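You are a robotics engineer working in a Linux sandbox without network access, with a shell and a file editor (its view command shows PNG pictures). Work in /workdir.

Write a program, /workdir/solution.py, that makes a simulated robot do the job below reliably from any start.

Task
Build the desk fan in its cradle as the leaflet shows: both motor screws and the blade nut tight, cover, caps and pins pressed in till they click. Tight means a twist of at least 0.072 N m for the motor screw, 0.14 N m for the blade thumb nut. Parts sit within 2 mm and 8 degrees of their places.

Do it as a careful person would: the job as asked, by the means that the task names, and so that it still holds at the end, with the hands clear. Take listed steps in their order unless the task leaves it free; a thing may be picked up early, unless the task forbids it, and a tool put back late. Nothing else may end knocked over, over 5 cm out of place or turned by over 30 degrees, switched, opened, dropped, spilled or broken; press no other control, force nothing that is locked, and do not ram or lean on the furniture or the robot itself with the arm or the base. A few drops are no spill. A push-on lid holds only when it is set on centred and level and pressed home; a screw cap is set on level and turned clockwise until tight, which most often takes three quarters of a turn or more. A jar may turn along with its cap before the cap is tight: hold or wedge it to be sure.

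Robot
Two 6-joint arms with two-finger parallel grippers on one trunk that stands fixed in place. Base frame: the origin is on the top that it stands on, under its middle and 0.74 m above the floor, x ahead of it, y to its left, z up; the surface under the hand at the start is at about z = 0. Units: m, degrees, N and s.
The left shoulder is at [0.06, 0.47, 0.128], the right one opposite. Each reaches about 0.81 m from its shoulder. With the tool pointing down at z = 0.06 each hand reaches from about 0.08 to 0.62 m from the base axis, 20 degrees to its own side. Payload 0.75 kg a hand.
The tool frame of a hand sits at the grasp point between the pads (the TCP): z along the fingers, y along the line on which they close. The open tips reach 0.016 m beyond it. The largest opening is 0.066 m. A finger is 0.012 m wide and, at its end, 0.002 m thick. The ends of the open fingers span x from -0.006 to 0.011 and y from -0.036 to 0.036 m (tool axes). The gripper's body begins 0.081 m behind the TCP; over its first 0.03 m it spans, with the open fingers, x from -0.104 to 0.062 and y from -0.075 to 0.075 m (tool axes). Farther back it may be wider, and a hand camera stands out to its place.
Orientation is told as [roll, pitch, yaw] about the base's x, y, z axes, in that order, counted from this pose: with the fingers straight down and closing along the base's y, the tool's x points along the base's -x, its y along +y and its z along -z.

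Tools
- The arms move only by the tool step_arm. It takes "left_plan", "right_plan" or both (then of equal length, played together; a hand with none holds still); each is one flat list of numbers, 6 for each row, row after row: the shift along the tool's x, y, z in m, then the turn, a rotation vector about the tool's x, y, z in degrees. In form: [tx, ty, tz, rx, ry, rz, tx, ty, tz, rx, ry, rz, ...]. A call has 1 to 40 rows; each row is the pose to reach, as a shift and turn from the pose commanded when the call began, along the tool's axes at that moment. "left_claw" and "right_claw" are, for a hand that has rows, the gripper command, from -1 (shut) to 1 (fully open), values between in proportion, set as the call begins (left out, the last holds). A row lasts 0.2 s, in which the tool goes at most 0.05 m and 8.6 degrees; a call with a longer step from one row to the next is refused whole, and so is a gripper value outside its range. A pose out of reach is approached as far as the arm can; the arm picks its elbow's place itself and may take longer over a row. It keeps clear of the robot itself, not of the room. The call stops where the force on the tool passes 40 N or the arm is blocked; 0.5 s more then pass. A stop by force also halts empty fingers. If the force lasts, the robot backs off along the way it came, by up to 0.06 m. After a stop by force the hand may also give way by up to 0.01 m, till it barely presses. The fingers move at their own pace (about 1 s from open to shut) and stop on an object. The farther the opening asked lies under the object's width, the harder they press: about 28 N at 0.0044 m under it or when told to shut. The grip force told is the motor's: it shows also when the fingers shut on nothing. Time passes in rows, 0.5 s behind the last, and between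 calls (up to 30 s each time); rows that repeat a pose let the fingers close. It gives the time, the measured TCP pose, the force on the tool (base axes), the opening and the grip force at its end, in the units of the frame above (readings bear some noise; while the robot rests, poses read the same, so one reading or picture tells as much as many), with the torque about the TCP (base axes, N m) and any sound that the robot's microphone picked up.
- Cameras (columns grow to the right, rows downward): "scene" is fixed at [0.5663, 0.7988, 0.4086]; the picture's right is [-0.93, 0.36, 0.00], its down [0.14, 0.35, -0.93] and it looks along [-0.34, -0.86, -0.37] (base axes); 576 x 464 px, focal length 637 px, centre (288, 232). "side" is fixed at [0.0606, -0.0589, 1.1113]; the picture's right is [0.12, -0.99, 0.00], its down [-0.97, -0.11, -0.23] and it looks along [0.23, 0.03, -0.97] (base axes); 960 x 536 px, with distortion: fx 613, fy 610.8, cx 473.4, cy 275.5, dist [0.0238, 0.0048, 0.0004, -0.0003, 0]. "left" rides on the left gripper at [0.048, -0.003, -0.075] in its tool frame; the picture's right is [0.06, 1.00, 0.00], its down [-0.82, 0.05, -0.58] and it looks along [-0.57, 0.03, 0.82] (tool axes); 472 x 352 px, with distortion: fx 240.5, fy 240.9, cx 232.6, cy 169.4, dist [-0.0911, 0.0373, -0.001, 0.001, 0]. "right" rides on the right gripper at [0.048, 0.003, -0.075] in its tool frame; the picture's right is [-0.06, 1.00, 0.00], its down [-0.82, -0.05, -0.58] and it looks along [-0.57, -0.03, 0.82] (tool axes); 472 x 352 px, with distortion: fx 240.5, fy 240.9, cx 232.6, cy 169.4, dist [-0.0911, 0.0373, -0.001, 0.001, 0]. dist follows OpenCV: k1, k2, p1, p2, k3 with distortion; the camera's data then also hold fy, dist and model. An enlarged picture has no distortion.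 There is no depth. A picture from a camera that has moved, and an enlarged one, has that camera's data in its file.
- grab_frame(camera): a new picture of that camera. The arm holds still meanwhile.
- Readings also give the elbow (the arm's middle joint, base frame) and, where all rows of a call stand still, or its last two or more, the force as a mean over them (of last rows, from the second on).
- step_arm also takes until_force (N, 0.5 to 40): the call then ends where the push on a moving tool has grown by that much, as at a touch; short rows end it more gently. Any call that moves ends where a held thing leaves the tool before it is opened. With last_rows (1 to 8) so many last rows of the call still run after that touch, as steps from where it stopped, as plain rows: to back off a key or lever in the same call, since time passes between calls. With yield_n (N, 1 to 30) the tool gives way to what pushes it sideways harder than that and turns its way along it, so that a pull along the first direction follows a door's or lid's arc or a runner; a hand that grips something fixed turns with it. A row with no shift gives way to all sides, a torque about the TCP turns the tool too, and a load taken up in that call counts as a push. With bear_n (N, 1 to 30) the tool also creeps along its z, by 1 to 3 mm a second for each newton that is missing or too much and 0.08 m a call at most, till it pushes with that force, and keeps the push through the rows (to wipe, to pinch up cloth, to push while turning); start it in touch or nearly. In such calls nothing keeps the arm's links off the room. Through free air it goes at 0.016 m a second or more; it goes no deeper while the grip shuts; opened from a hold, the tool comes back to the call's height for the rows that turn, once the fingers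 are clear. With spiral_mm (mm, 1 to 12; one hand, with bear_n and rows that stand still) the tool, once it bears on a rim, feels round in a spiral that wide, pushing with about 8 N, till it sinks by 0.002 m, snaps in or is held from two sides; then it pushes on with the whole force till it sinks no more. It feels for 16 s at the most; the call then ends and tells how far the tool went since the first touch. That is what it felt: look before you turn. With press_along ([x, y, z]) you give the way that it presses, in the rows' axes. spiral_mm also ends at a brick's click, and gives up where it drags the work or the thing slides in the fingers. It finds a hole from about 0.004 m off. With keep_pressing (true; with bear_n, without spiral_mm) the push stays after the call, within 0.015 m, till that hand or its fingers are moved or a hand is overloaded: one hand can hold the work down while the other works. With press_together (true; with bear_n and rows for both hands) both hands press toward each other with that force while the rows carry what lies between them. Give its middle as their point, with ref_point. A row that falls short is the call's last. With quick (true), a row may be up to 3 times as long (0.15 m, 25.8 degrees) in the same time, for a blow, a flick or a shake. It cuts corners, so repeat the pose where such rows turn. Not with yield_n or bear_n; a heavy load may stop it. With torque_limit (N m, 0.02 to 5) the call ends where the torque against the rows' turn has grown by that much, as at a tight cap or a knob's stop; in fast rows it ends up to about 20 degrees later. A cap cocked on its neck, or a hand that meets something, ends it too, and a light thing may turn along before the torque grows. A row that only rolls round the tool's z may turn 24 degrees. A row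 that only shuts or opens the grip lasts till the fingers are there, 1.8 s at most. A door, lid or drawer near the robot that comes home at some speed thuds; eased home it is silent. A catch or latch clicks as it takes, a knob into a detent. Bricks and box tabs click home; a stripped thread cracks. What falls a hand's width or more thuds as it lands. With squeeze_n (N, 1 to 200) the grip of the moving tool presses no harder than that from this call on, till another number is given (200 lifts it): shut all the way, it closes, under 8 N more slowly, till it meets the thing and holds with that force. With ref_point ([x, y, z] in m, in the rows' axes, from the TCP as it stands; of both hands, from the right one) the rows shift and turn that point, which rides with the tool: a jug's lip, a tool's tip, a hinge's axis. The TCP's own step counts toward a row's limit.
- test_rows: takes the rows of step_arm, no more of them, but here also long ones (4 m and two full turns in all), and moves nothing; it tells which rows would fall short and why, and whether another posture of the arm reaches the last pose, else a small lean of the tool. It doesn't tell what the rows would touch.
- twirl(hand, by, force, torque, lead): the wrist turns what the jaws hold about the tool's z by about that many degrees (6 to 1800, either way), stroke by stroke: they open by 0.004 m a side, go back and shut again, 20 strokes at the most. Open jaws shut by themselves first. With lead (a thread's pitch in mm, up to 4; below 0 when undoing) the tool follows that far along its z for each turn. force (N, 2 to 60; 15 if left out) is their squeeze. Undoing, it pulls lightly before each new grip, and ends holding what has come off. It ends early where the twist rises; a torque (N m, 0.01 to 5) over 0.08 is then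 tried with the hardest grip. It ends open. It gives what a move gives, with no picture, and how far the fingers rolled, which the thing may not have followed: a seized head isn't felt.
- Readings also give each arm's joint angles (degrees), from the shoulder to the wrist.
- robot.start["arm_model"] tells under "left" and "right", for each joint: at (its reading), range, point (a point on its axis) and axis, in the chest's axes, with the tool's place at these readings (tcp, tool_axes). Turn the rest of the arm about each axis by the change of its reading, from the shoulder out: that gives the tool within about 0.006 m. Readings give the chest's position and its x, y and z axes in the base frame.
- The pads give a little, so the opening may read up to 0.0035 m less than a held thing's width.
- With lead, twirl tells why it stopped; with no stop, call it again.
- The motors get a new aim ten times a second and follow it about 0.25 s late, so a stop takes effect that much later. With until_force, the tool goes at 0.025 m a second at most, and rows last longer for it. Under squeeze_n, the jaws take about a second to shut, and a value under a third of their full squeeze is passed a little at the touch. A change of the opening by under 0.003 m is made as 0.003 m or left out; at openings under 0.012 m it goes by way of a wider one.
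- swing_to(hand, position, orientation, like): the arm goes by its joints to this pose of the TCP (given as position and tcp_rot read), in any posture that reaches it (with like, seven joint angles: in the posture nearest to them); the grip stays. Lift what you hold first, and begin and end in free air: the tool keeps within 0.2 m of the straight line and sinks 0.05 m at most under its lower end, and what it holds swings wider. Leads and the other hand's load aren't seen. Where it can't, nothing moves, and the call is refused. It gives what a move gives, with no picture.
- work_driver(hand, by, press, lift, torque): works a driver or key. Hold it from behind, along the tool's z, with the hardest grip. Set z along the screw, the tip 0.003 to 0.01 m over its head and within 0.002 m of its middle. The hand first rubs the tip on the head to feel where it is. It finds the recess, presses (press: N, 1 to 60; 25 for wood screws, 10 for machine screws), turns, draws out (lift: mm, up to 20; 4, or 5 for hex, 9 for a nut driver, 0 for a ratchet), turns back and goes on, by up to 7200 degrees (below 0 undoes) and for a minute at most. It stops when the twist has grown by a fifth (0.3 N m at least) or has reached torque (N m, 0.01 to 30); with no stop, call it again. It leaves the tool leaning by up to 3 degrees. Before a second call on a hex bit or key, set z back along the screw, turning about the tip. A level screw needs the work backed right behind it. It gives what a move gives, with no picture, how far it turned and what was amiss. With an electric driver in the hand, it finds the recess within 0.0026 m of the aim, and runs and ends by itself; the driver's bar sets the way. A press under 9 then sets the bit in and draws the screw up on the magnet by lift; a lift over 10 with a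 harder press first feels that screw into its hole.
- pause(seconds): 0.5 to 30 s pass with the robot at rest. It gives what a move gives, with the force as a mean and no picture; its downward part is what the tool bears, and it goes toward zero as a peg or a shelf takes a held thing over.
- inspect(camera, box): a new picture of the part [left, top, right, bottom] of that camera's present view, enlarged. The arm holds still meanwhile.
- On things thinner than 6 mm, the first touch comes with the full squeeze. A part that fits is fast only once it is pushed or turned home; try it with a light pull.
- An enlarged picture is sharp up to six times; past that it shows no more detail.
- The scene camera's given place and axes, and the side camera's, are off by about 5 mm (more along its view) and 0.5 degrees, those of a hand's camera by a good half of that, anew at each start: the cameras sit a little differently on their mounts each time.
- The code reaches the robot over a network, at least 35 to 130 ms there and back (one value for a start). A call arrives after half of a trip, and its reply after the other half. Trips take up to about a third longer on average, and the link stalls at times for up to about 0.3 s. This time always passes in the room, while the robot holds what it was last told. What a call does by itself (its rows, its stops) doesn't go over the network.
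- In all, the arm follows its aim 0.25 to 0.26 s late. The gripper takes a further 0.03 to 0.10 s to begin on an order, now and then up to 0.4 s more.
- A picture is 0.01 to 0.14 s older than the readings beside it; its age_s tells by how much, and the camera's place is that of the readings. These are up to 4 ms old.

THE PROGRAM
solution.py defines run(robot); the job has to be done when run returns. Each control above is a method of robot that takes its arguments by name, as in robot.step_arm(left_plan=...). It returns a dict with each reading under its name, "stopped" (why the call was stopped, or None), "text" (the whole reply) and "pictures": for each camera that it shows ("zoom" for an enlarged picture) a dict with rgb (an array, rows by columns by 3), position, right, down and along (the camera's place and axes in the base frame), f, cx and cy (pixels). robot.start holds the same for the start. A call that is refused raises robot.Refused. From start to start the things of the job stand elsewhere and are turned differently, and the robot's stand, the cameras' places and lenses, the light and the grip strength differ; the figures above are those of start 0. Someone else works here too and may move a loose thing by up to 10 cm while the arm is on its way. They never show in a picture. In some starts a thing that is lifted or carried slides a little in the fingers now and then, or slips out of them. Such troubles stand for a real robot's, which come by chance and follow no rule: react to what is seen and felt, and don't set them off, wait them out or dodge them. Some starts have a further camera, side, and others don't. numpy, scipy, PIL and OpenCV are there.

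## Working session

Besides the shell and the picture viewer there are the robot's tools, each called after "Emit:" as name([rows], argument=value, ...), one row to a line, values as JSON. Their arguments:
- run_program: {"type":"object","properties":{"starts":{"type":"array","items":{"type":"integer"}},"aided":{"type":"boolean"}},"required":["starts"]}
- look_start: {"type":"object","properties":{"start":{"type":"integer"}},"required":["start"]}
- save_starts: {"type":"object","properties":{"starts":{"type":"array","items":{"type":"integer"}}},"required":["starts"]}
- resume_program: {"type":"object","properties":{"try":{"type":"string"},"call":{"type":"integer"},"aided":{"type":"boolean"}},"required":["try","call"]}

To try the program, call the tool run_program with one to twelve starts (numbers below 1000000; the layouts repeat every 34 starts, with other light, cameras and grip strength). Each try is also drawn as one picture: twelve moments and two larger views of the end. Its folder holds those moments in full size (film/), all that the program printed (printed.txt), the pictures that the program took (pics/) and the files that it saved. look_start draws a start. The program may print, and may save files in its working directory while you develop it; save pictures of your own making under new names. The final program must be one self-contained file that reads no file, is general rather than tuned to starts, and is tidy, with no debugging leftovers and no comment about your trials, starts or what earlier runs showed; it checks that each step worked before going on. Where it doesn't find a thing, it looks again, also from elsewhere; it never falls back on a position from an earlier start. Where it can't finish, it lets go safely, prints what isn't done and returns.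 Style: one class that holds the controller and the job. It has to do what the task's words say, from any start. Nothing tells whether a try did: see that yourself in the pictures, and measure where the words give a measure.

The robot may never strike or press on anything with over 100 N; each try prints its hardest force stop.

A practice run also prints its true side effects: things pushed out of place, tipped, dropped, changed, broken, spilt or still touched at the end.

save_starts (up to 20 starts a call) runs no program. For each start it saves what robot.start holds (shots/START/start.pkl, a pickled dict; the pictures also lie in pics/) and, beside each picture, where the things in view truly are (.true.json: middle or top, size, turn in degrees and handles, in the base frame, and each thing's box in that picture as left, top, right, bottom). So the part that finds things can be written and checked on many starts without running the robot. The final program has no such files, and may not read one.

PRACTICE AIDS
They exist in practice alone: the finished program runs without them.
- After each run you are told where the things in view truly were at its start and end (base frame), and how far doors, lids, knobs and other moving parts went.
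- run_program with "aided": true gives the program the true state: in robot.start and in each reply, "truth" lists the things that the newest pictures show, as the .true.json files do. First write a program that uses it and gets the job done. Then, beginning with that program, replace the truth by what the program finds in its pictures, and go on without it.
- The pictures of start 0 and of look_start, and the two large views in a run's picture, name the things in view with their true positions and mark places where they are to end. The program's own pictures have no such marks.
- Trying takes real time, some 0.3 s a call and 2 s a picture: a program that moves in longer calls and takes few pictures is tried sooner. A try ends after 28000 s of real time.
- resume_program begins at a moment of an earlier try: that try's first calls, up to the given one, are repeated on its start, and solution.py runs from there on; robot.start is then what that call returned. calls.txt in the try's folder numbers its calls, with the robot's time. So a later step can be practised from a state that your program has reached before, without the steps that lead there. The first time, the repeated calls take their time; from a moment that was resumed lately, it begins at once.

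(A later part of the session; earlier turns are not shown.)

```bash
cd /workdir; dev/lg 400 | grep -v "locate.* True share 0.[89]\|locate.*True share 1\|check_load.*share 0.[89]\|check_load.*share 1\|settle 0" | cut -c1-170
```

```text
[492 758s 241r] ===== blade nut
[492 758s 241r] >> pick blade nut 9 left  lean 0 at [128.4  176.2    0.68]
[503 774s 248r] check_load blade nut w 0.0239 share 0.74 n 65 moved [-0.25 -0.03 -0.51  0.69 -0.23  0.1 ]
[503 774s 248r] >> insert blade nut [ 0.04 28.63 53.22  0.08 -0.04 46.14]
[505 778s 250r] check_load blade nut w 0.0239 share 0.67 n 59 moved [-0.37  0.08 -0.47  1.07  0.2   0.26]
[508 779s 252r] check_load blade nut w 0.0239 share 0.71 n 61 moved [-0.2   0.07 -0.6   0.86 -0.29  0.09]
[517 788s 256r] lower 1.0
[518 789s 257r] press [0.0]
[520 794s 261r] roll 290 trail 0.48 j6 142.8 [0.37, 0.1, -0.01] 0.0239
[523 800s 263r] roll -289 trail -0.47 j6 -145.5 [0.31, 0.1, 0.01] 0.0361
[526 803s 264r] press [-0.0]
[528 807s 268r] roll 289 trail 0.51 j6 142.9 [0.41, -0.05, 0.01] 0.0236
[531 812s 270r] roll -290 trail -0.40 j6 -145.7 [0.28, 0.18, 0.01] 0.0357
[538 819s 273r] press [-0.1]
[540 824s 277r] roll 289 trail 0.15 j6 143.3 [0.41, 0.05, 0.05] 0.0236
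[543 828s 278r] roll -290 trail -0.26 j6 -146.1 [-0.21, 0.04, 0.0] 0.0357
[546 831s 280r] press [0.0]
[548 836s 284r] roll 290 trail 0.21 j6 143.3 [0.54, 0.09, 0.06] 0.0236
[551 841s 287r] roll -290 trail -0.43 j6 -146.2 [0.24, 0.11, -0.05] 0.0357
[555 845s 289r] press [-0.1]
[557 849s 293r] roll 290 trail 0.36 j6 143.1 [0.52, 0.08, 0.04] 0.0239
[560 854s 295r] roll -290 trail -0.29 j6 -146.2 [0.11, 0.13, 0.02] 0.0357
[563 857s 297r] press [-0.4]
[565 861s 301r] roll 290 trail 0.22 j6 143.3 [0.5, 0.1, 0.04] 0.0239
[568 866s 302r] roll -290 trail -0.37 j6 -146.2 [-0.31, -0.07, -0.01] 0.0361
[573 871s 304r] press [0.0]
[575 875s 307r] roll 290 trail 0.62 j6 142.8 [-0.07, -0.15, 0.03] 0.0239
[578 880s 310r] roll -290 trail -0.19 j6 -146.1 [0.06, 0.0, -0.05] 0.0361
[585 887s 313r] press [-0.0]
[586 889s 315r] STOPPED step_arm stopped in row 7 (left hand): the torque grew by the amount asked; the commanded pose is now the measured one
[586 889s 315r] TROUBLE stopped in row 7 (left hand): the torque grew by the amount asked; the commanded pose is now the measured one
[587 890s 316r] anchor left False [-0.01 -0.02  0.06  0.01 -0.1  -0.1 ] [0.04, 0.09, -0.02]
[588 891s 316r] roll 3 trail 1.57 j6 -5.9 [0.2, 0.02, 0.27] 0.0239
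[589 892s 317r] roll 3 trail 1.58 j6 -2.9 [0.37, 0.05, 0.28] 0.0239
[590 893s 318r] roll 3 trail 2.18 j6 -0.5 [0.32, 0.07, 0.44] 0.0239
[591 894s 319r] roll 3 trail 2.76 j6 1.8 [0.38, 0.09, 0.52] 0.0239
[591 894s 319r] tighten True
[595 899s 321r] CHECKPOINT nut 595
[595 899s 321r] ===== battery
[595 899s 321r] >> set_aside battery 6
[595 899s 321r] >> pick battery 6 left rough lean 0 at [233.75 317.12  -0.08]
[609 918s 328r] >> insert battery [-140.   15.    0.    0.    0.    0.]
[616 931s 336r] lower -0.0
[619 935s 338r] >> pick battery 6 right  lean 0 at [-140.   15.    0.]
[622 940s 339r] anchor right False [-0.03  0.06  0.02  0.    0.02 -0.03] [0.03, -0.02, -0.01]
[634 953s 344r] >> insert battery [-29.78 -72.77  45.89   0.32  -0.08   0.23]
[637 956s 346r] locate housing 1 True share 0.79 n 584 moved [-0.18  0.34  0.23 -0.3  -0.08 -0.43]
[643 962s 350r] lower -0.3
[649 968s 353r] CHECKPOINT battery 649
[649 968s 353r] ===== speed board
[649 968s 353r] >> pick speed board 7 right  lean 0 at [  80.72 -181.51    0.42]
[660 983s 359r] >> insert speed board [ 37.69 -72.57  50.21   0.04  -0.13  -0.  ]
[668 994s 366r] lower 0.1
[674 999s 369r] CHECKPOINT board 674
[674 999s 369r] ===== battery cover
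[674 999s 369r] >> pick battery cover 3 right  lean 10 at [-107.71 -487.96   -0.04]
[685 1013s 375r] >> insert battery cover [ -0.15 -70.98  49.71   0.01   0.38  -0.05]
[688 1019s 379r] locate housing 1 False share 0.48 n 41 moved [-1.77  0.3  -1.17 -0.04 -0.24 -1.66]
[691 1021s 380r] locate housing 1 False share 0.40 n 27 moved [-0.18  0.81 -1.16 -0.16 -0.02  2.43]
[696 1027s 384r] lower 2.4
[701 1031s 387r] locate housing 1 True share 0.63 n 107 moved [-0.68  0.07 -0.46  0.03 -0.08 -0.01]
[720 1060s 401r] press [1.1, 1.1, 1.1, 1.1, 1.1, 1.0, 0.9, 1.0, 1.0, 1.0, 1.0, 0.9, 0.9]
[722 1064s 403r] thumb battery cover 3 False
[744 1089s 416r] press [4.3, 1.4, 1.3, 1.2, 1.4, 1.4, 1.4, 1.4, 1.4, 1.3, 1.3, 1.4, 1.3]
[746 1092s 417r] thumb battery cover 3 False
[746 1092s 417r] TROUBLE the battery cover doesn't snap in
[746 1092s 417r] >> recover
[746 1092s 417r] >> find battery cover 3
[748 1095s 418r] >> pick battery cover 3 right  lean 3 at [ -3.29 -68.64  50.99]
[760 1109s 424r] >> insert battery cover [ -0.9  -70.93  48.5    0.04   0.3   -0.06]
[763 1110s 426r] locate housing 1 False share 0.51 n 42 moved [ 1.96  0.77 -1.14 -0.05  0.    1.13]
[766 1112s 427r] locate housing 1 True share 0.64 n 71 moved [ 2.23  0.51 -0.6  -0.22 -0.11  0.66]
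[771 1118s 430r] lower 1.0
[776 1123s 434r] locate housing 1 True share 0.74 n 219 moved [-0.54  0.17  0.37  0.32  0.   -0.37]
[785 1133s 438r] TEXT heard: snap
[785 1133s 438r] press [3.2, 1.5, 1.4, 0.3]
[787 1136s 440r] thumb battery cover 3 True
[788 1138s 440r] CHECKPOINT cover 788
[788 1138s 440r] ===== speed wheel cap
[788 1138s 440r] >> pick speed wheel cap 10 right  lean 0 at [  43.74 -445.62   -0.19]
[793 1144s 443r] locate speed wheel cap 10 True share 0.78 n 120 moved [ 0.34 -0.34 -0.11 -0.01 -0.34 -0.  ]
[798 1150s 445r] >> insert speed wheel cap [ 39.14 -71.73  69.57   0.14   0.19   0.23]
[804 1156s 450r] locate housing 1 True share 0.73 n 144 moved [ 0.32 -0.07  0.35  0.06 -0.12 -0.24]
[807 1160s 453r] lower -0.7
[809 1162s 455r] TEXT heard: snap
[811 1164s 456r] locate speed wheel cap 10 True share 0.78 n 119 moved [ 0.06 -0.39  0.21 -1.37 -2.2   0.  ]
[813 1166s 456r] CHECKPOINT wheel 813
[813 1166s 456r] ===== front guard
[813 1166s 457r] >> pick front guard 2 right  lean 0 at [-181.21 -152.71    0.03]
[823 1177s 462r] >> insert front guard [ 0.53 29.4  49.18  0.02 -0.09  0.07]
[826 1182s 465r] locate housing 1 False share 0.00 n 0 moved [0.   0.   0.17 0.   0.   0.  ]
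[829 1183s 467r] locate housing 1 False share 0.00 n 0 moved [0.   0.   0.17 0.   0.   0.  ]
[842 1197s 475r] lower -0.0
[847 1201s 478r] locate housing 1 False share 0.00 n 0 moved [0.   0.   0.17 0.   0.   0.  ]
[848 1202s 478r] CHECKPOINT guard 848
[848 1202s 478r] ===== push pins
[848 1202s 479r] >> pick push pin 13 right  lean 40 at [  26.21 -248.6     2.22]
[859 1216s 484r] >> insert push pin [ 58.66  87.67  50.79   0.06  -0.07 -59.93]
[869 1230s 497r] lower 3.7
[885 1251s 509r] TEXT heard: snap
[885 1251s 509r] press [1.6, -0.8, -4.5]
[887 1254s 511r] thumb push pin 13 True
[887 1254s 511r] >> pick push pin 14 right  lean 0 at [ 136.71 -248.8     2.22]
[898 1268s 517r] >> insert push pin [ -59.07  -28.76   50.59    0.03    0.13 -160.24]
[901 1277s 523r] locate front guard 2 True share 0.78 n 501 moved [ 0.67 -0.72  0.28  0.04  0.08  0.5 ]
[904 1279s 526r] locate front guard 2 False share 0.52 n 407 moved [ 1.85  2.29  0.38  0.09 -0.42  0.48]
[908 1285s 532r] lower 2.4
[913 1289s 536r] locate front guard 2 False share 0.54 n 227 moved [ 3.74  1.06  0.84 -0.06 -0.6  -0.35]
[913 1289s 536r] TROUBLE the push pin doesn't sit at its place
[913 1289s 536r] >> recover
[917 1294s 538r] >> find push pin 14
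[920 1304s 543r] examine [-61.22 -30.86   6.  ] -> None
[930 1335s 569r] examine [-74.79 -26.94  20.29] -> None
[935 1351s 576r] examine [-72.86 -13.94  18.47] -> None
[961 1404s 616r] examine [-87.13 -77.02  10.19] -> None
[966 1419s 622r] examine [  22.33 -105.17   32.26] -> None
[970 1432s 628r] examine [ 98.79 -36.06   9.86] -> None
[1093 1564s 721r] examine [297.94 364.03  -5.51] -> None
[1099 1580s 728r] examine [-72.86   6.97  21.55] -> None
[1104 1593s 734r] examine [ 64.31 106.12  14.41] -> None
[1108 1606s 739r] examine [  41.61 -105.88    8.57] -> None
[1112 1620s 745r] examine [133.57 -19.07   4.73] -> None
[1117 1632s 750r] examine [-61.87 110.11  22.34] -> None
[1235 1724s 834r] TROUBLE the push pin wasn't found
[1235 1724s 834r] >> recover
[1235 1724s 834r] >> find push pin 14
[1358 1878s 942r] examine [-25.13 105.5   29.12] -> None
[1363 1890s 948r] examine [-76.86  13.86  11.96] -> None
[1368 1901s 953r] examine [ 36.82 103.96  30.27] -> None
[1482 2016s 1042r] examine [-154.1  -431.66    5.42] -> None
[1484 2021s 1045r] examine [  63.78 -109.25    6.04] -> None
[1486 2026s 1048r] examine [-154.36 -456.96    5.04] -> None
[1486 2026s 1048r] TROUBLE the push pin wasn't found
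[1486 2026s 1048r] >> recover
[1486 2026s 1048r] >> find push pin 14
[1607 2150s 1146r] examine [ 132.53 -114.63   14.05] -> None
[1612 2162s 1152r] examine [-61.51 108.51  17.12] -> [-68.74 108.45  24.13] tilt 88 share 0.72 n 97 moved
[1612 2162s 1152r] >> set_aside push pin 14
[1612 2162s 1157r] >> pick push pin 14 left rough lean 0 at [-52.75 108.24  23.64]
[1615 2173s 1160r] locate push pin 14 True share 0.56 n 87 moved [ 0.87  0.01 -0.61  0.44 -1.12  0.  ]
[1617 2175s 1160r] locate push pin 14 True share 0.57 n 76 moved [ 0.03 -0.24 -0.13 -0.31  0.81 -0.  ]
[1622 2182s 1162r] STOPPED step_arm stopped in row 6 (left hand): the held thing left the tool; the commanded pose is now the measured one
[1622 2182s 1162r] TROUBLE stopped in row 6 (left hand): the held thing left the tool; the commanded pose is now the measured one
[1622 2182s 1162r] >> recover
[1623 2183s 1162r] anchor left False [ 0.03  0.25  0.01 -0.06 -0.06  0.05] [-0.19, -0.03, 0.01]
[1627 2188s 1164r] >> find push pin 14
[1631 2197s 1169r] examine [-69.45 102.49   6.  ] -> None
[1638 2228s 1197r] anchor right False [-0.09  0.1   0.17  0.09 -0.07 -0.  ] [0.23, -0.14, 0.0]
[1642 2238s 1203r] examine [-81.38   7.62  21.13] -> None
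[1646 2248s 1208r] examine [-73.12  26.49  14.16] -> None
[1652 2265s 1214r] examine [ 41.52 113.87  16.15] -> None
[1658 2282s 1221r] examine [-73.16  -9.45  18.89] -> None
[1802 2460s 1356r] examine [  42.98 -105.95   19.82] -> None
[1807 2475s 1363r] examine [-55.29 104.67   9.33] -> None
[1812 2490s 1371r] examine [-71.08 -19.19  16.04] -> None
[1817 2505s 1378r] examine [-73.21  13.38  12.54] -> None
[1935 2635s 1486r] examine [-89.27 -22.94  12.78] -> None
[1936 2643s 1488r] examine [-155.44 -428.76    0.2 ] -> None
[1940 2650s 1493r] examine [-160.7  -383.81   -4.29] -> None
[1944 2660s 1499r] examine [ 135.06 -113.96   11.78] -> None
[1948 2672s 1505r] examine [-158.37 -395.62    7.93] -> None
[1948 2672s 1505r] TROUBLE the push pin wasn't found
[1948 2672s 1505r] >> recover
[1948 2672s 1505r] >> find push pin 14
[2070 2805s 1612r] examine [108.64 479.37   3.53] -> None
[2075 2821s 1620r] examine [-86.49   6.2   16.6 ] -> None
[2192 2942s 1723r] examine [ 21.05 109.29  21.7 ] -> None
[2192 2942s 1723r] TROUBLE the push pin wasn't found
[2192 2942s 1723r] Traceback (most recent call last):
  File "/workdir/dev/run.py", line 88, in run
    try: fn(robot)
  File "solution.py", line 6, in run
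    job(robot,'rotor')
  File "/workdir/dev/run.py", line 136, in job
    log('=====',name); step()
  File "fan", line 1879, in set_pins
    self.put(pin, guard, holes, 17.5, 5, top=32, deeper=6)
  File "fan", line 1759, in put
    self.persist(thing, self.fit_in, thing, *arguments, **options)
  File "fan", line 1667, in persist
    self.find(thing)
  File "/workdir/dev/run.py", line 129, in g
    log('>>',name,*show(s,*a,**k)); return f(s,*a,**k)
  File "fan", line 1380, in find
    raise Trouble(f"the {thing.part.name} wasn't found")
run.Trouble: the push pin wasn't found
```

```bash
cd /workdir; cat dev/see.py; grep -n "^\[\(68[0-9]\|69[0-9]\|70[0-9]\|72[0-9]\|74[0-9]\|75[0-9]\|76[0-9]\|77[0-9]\) " runs/061_start5/log.txt | cut -c1-150; cd dev; python3 see.py . 3 520 686-705
```

```text
"""see.py RUN cols size n1 n2 a-b ... : montage of recorded pictures with their fits (suffix r: raw)"""
from ol import *
r=sys.argv[1] if sys.argv[1]!='.' else None; N=sorted(int(f[:-4]) for f in os.listdir(rundir(r)+'/p')); ims=[];L=[]
for a in sys.argv[4:]:
    raw=a.endswith('r'); a=a.rstrip('r'); lo,hi=map(int,a.split('-')) if '-' in a else (int(a),)*2
    for n in N:
        if lo<=n<=hi: p=pic(n,r); ims.append(shown(p,raw=raw)); L.append(f'{n} '+' '.join(f'{k} {v[0].share:.2f}' for k,v in p.fits.items()))
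mont(ims,'/workdir/v/a.png',int(sys.argv[2]),int(sys.argv[3]),L)
104:[681 1008s 373r] settle 0.67
105:[682 1010s 374r] settle 0.39
106:[685 1013s 375r] check_load battery cover w 0.0559 share 1.00 n 110 moved [ 0.03  0.08  0.04 -0.35 -0.31  0.29]
107:[685 1013s 375r] >> insert battery cover [ -0.15 -70.98  49.71   0.01   0.38  -0.05]
108:[687 1019s 379r] check_load battery cover w 0.0559 share 0.92 n 100 moved [-0.09  0.08  0.09 -0.23 -0.46  0.03]
109:[688 1019s 379r] locate housing 1 False share 0.48 n 41 moved [-1.77  0.3  -1.17 -0.04 -0.24 -1.66]
110:[690 1021s 380r] check_load battery cover w 0.0559 share 1.00 n 109 moved [ 0.05  0.13  0.06 -0.15 -0.15  0.19]
111:[691 1021s 380r] locate housing 1 False share 0.40 n 27 moved [-0.18  0.81 -1.16 -0.16 -0.02  2.43]
112:[693 1023s 381r] settle 0.44
113:[696 1027s 384r] lower 2.4
114:[700 1031s 386r] locate battery cover 3 True share 1.00 n 140 moved [-1.04 -0.76 -0.53 -2.15  1.57 -0.25]
115:[701 1031s 387r] locate housing 1 True share 0.63 n 107 moved [-0.68  0.07 -0.46  0.03 -0.08 -0.01]
116:[705 1040s 389r] locate battery cover 3 True share 0.97 n 77 moved [-4.67  0.99  3.43 -0.01  0.72  0.18]
117:[707 1042s 390r] settle 0.56
118:[720 1060s 401r] press [1.1, 1.1, 1.1, 1.1, 1.1, 1.0, 0.9, 1.0, 1.0, 1.0, 1.0, 0.9, 0.9]
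119:[722 1064s 403r] thumb battery cover 3 False
120:[725 1065s 404r] locate battery cover 3 True share 0.98 n 80 moved [ 1.23 -0.04  3.19 -0.02  0.48 -0.13]
122:[744 1089s 416r] press [4.3, 1.4, 1.3, 1.2, 1.4, 1.4, 1.4, 1.4, 1.4, 1.3, 1.3, 1.4, 1.3]
123:[746 1092s 417r] thumb battery cover 3 False
124:[746 1092s 417r] TROUBLE the battery cover doesn't snap in
125:[746 1092s 417r] >> recover
126:[746 1092s 417r] >> find battery cover 3
127:[748 1095s 418r] locate battery cover 3 True share 0.99 n 151 moved [ 0.91  1.33  2.52 -1.01  1.16 -0.03]
128:[748 1095s 418r] >> pick battery cover 3 right  lean 3 at [ -3.29 -68.64  50.99]
129:[751 1099s 420r] locate battery cover 3 True share 0.98 n 204 moved [ 0.36 -0.55  0.29  0.09 -0.36  0.04]
130:[753 1101s 421r] locate battery cover 3 True share 0.99 n 206 moved [ 0.37  0.07  0.47 -0.05 -0.02 -0.11]
131:[756 1104s 422r] settle 0.68
132:[757 1106s 422r] settle 0.24
133:[760 1109s 424r] check_load battery cover w 0.0559 share 0.97 n 177 moved [-0.39  0.01 -0.13 -0.23  0.03  0.32]
134:[760 1109s 424r] >> insert battery cover [ -0.9  -70.93  48.5    0.04   0.3   -0.06]
135:[762 1110s 425r] check_load battery cover w 0.0559 share 0.92 n 167 moved [-0.43  0.04 -0.1  -0.04  0.01  0.31]
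136:[763 1110s 426r] locate housing 1 False share 0.51 n 42 moved [ 1.96  0.77 -1.14 -0.05  0.    1.13]
137:[765 1112s 427r] check_load battery cover w 0.0559 share 0.94 n 172 moved [-0.41  0.13 -0.05  0.55  0.02  0.3 ]
138:[766 1112s 427r] locate housing 1 True share 0.64 n 71 moved [ 2.23  0.51 -0.6  -0.22 -0.11  0.66]
139:[768 1115s 428r] settle 0.45
140:[771 1118s 430r] lower 1.0
141:[775 1123s 433r] locate battery cover 3 True share 0.97 n 199 moved [-0.76  0.28  0.04  0.18 -0.61  0.11]
142:[776 1123s 434r] locate housing 1 True share 0.74 n 219 moved [-0.54  0.17  0.37  0.32  0.   -0.37]
143:[779 1126s 435r] locate battery cover 3 True share 0.98 n 79 moved [ 0.28  0.34  0.69 -0.   -0.15  0.4 ]
```

View /workdir/v/a.png

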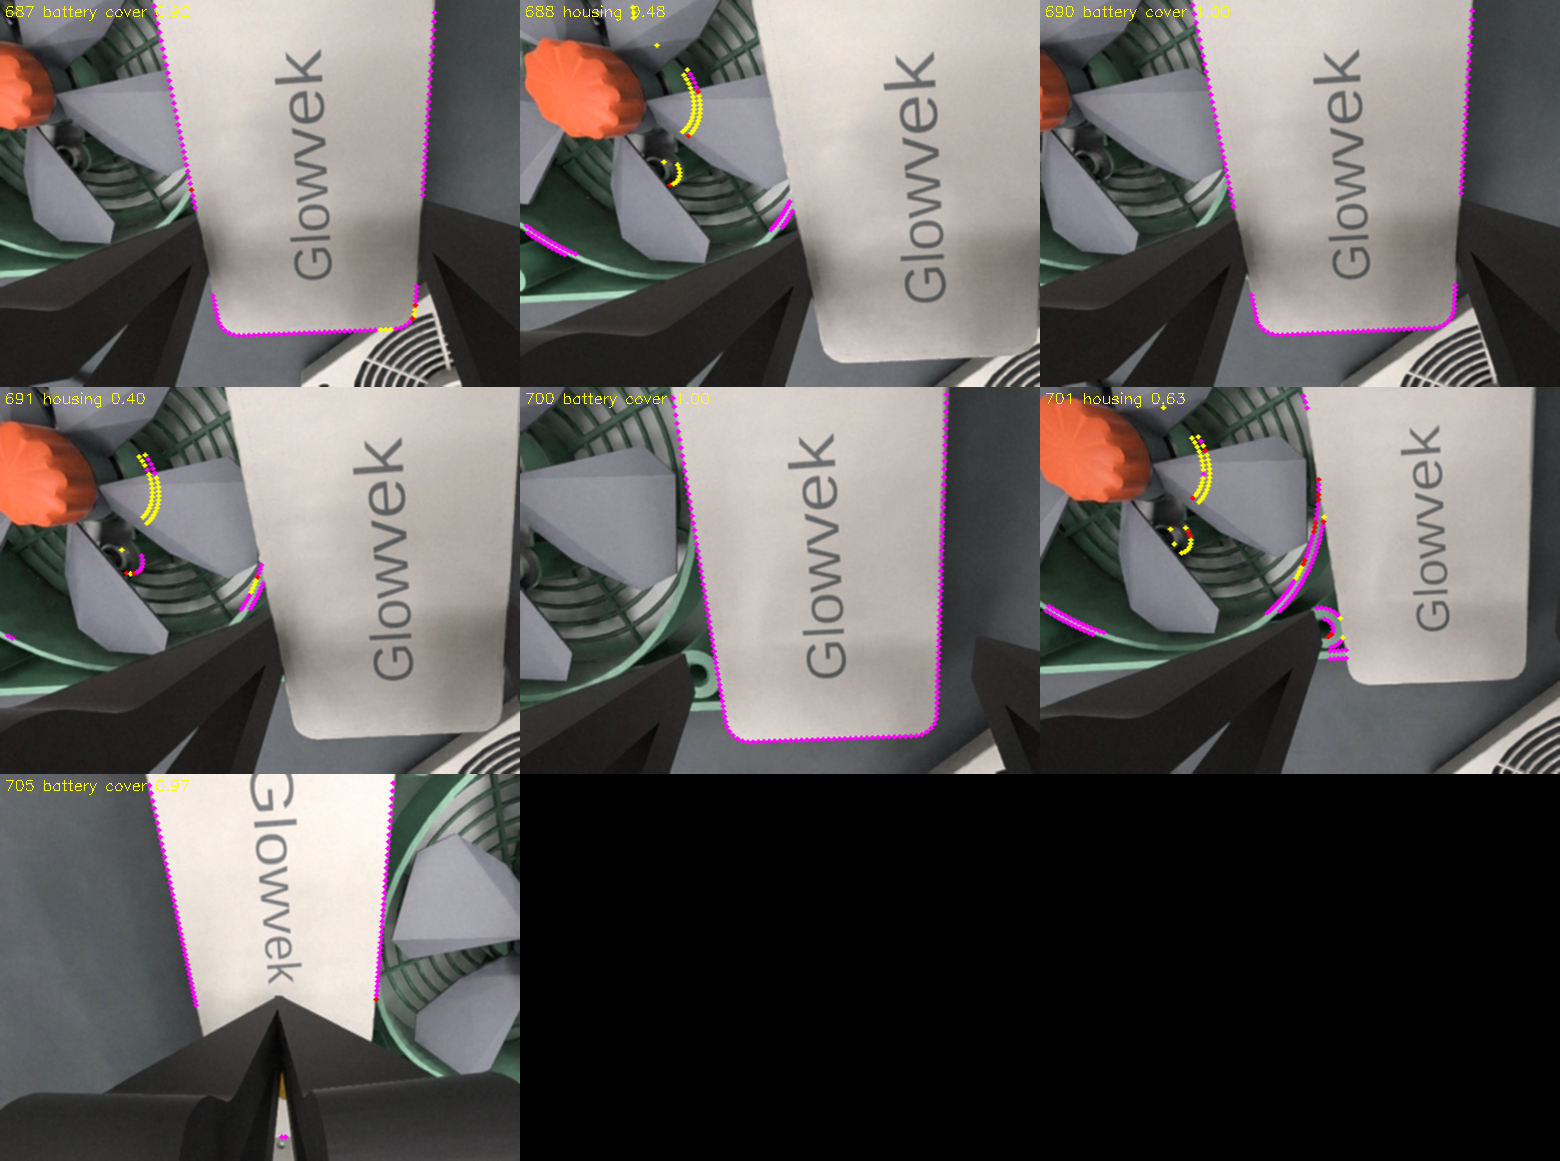

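```bash
cd /workdir; grep "^\[\(8[5-9][0-9]\|9[01][0-9]\) " runs/061_start5/log.txt | cut -c1-150; cd dev; python3 see.py . 4 450 860-873 900-913
```

```text
[851 1208s 481r] locate push pin 13 True share 0.90 n 94 moved [ 0.52  0.16  0.85  0.03 -0.56 -0.  ]
[853 1210s 481r] locate push pin 13 True share 0.94 n 81 moved [ 0.47  0.18  0.49  0.13  0.04 -0.  ]
[854 1211s 482r] settle 0.48
[856 1213s 482r] settle 0.88
[859 1216s 484r] check_load push pin w 0.0114 share 0.92 n 55 moved [ 0.07  0.44  2.14  0.56  0.11 -0.  ]
[859 1216s 484r] >> insert push pin [ 58.66  87.67  50.79   0.06  -0.07 -59.93]
[861 1222s 488r] check_load push pin w 0.0114 share 0.87 n 46 moved [ 0.11  0.63 -0.35  1.23 -0.07  0.  ]
[862 1222s 489r] locate front guard 2 True share 0.97 n 304 moved [-0.76  0.41 -0.25  0.02 -0.    0.17]
[864 1224s 491r] check_load push pin w 0.0114 share 0.92 n 58 moved [0.36 0.83 2.38 1.22 0.02 0.  ]
[865 1224s 491r] locate front guard 2 True share 0.99 n 292 moved [-0.   -0.41 -0.11 -0.12  0.07 -0.05]
[866 1225s 492r] settle 0.36
[869 1230s 497r] lower 3.7
[873 1234s 502r] locate push pin 13 True share 0.90 n 78 moved [ 0.78 -0.71 -0.48 -0.46  1.39  0.  ]
[874 1234s 503r] locate front guard 2 True share 0.91 n 349 moved [-0.4  -0.2   0.01  0.17  0.02 -0.43]
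[878 1242s 506r] locate push pin 13 True share 0.86 n 68 moved [ 0.99 -0.66  0.02  0.16  0.11  0.  ]
[882 1246s 507r] settle 0.54
[885 1251s 509r] TEXT heard: snap
[885 1251s 509r] press [1.6, -0.8, -4.5]
[887 1254s 511r] thumb push pin 13 True
[887 1254s 511r] >> pick push pin 14 right  lean 0 at [ 136.71 -248.8     2.22]
[891 1261s 514r] locate push pin 14 True share 0.89 n 139 moved [-0.12 -0.22 -0.38 -0.04 -0.91  0.  ]
[893 1262s 514r] locate push pin 14 True share 0.91 n 142 moved [-0.06  0.25 -0.39 -0.02 -0.19 -0.  ]
[894 1263s 515r] settle 0.76
[895 1265s 515r] settle 0.61
[898 1268s 517r] check_load push pin w 0.0114 share 0.95 n 105 moved [ 1.08 -0.33 -0.25 -0.59  0.39 -0.  ]
[898 1268s 517r] >> insert push pin [ -59.07  -28.76   50.59    0.03    0.13 -160.24]
[900 1277s 523r] check_load push pin w 0.0114 share 0.99 n 109 moved [ 1.67 -0.31 -0.56 -0.54  0.06  0.  ]
[901 1277s 523r] locate front guard 2 True share 0.78 n 501 moved [ 0.67 -0.72  0.28  0.04  0.08  0.5 ]
[903 1279s 525r] check_load push pin w 0.0114 share 0.98 n 108 moved [ 2.11 -0.36 -0.6  -0.7  -1.52 -0.  ]
[904 1279s 526r] locate front guard 2 False share 0.52 n 407 moved [ 1.85  2.29  0.38  0.09 -0.42  0.48]
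[905 1280s 527r] settle 0.09
[908 1285s 532r] lower 2.4
[912 1289s 535r] locate push pin 14 True share 0.91 n 111 moved [-1.81 -0.07  0.67 -0.89  9.65  0.02]
[913 1289s 536r] locate front guard 2 False share 0.54 n 227 moved [ 3.74  1.06  0.84 -0.06 -0.6  -0.35]
[913 1289s 536r] TROUBLE the push pin doesn't sit at its place
[913 1289s 536r] >> recover
[917 1294s 538r] >> find push pin 14
```

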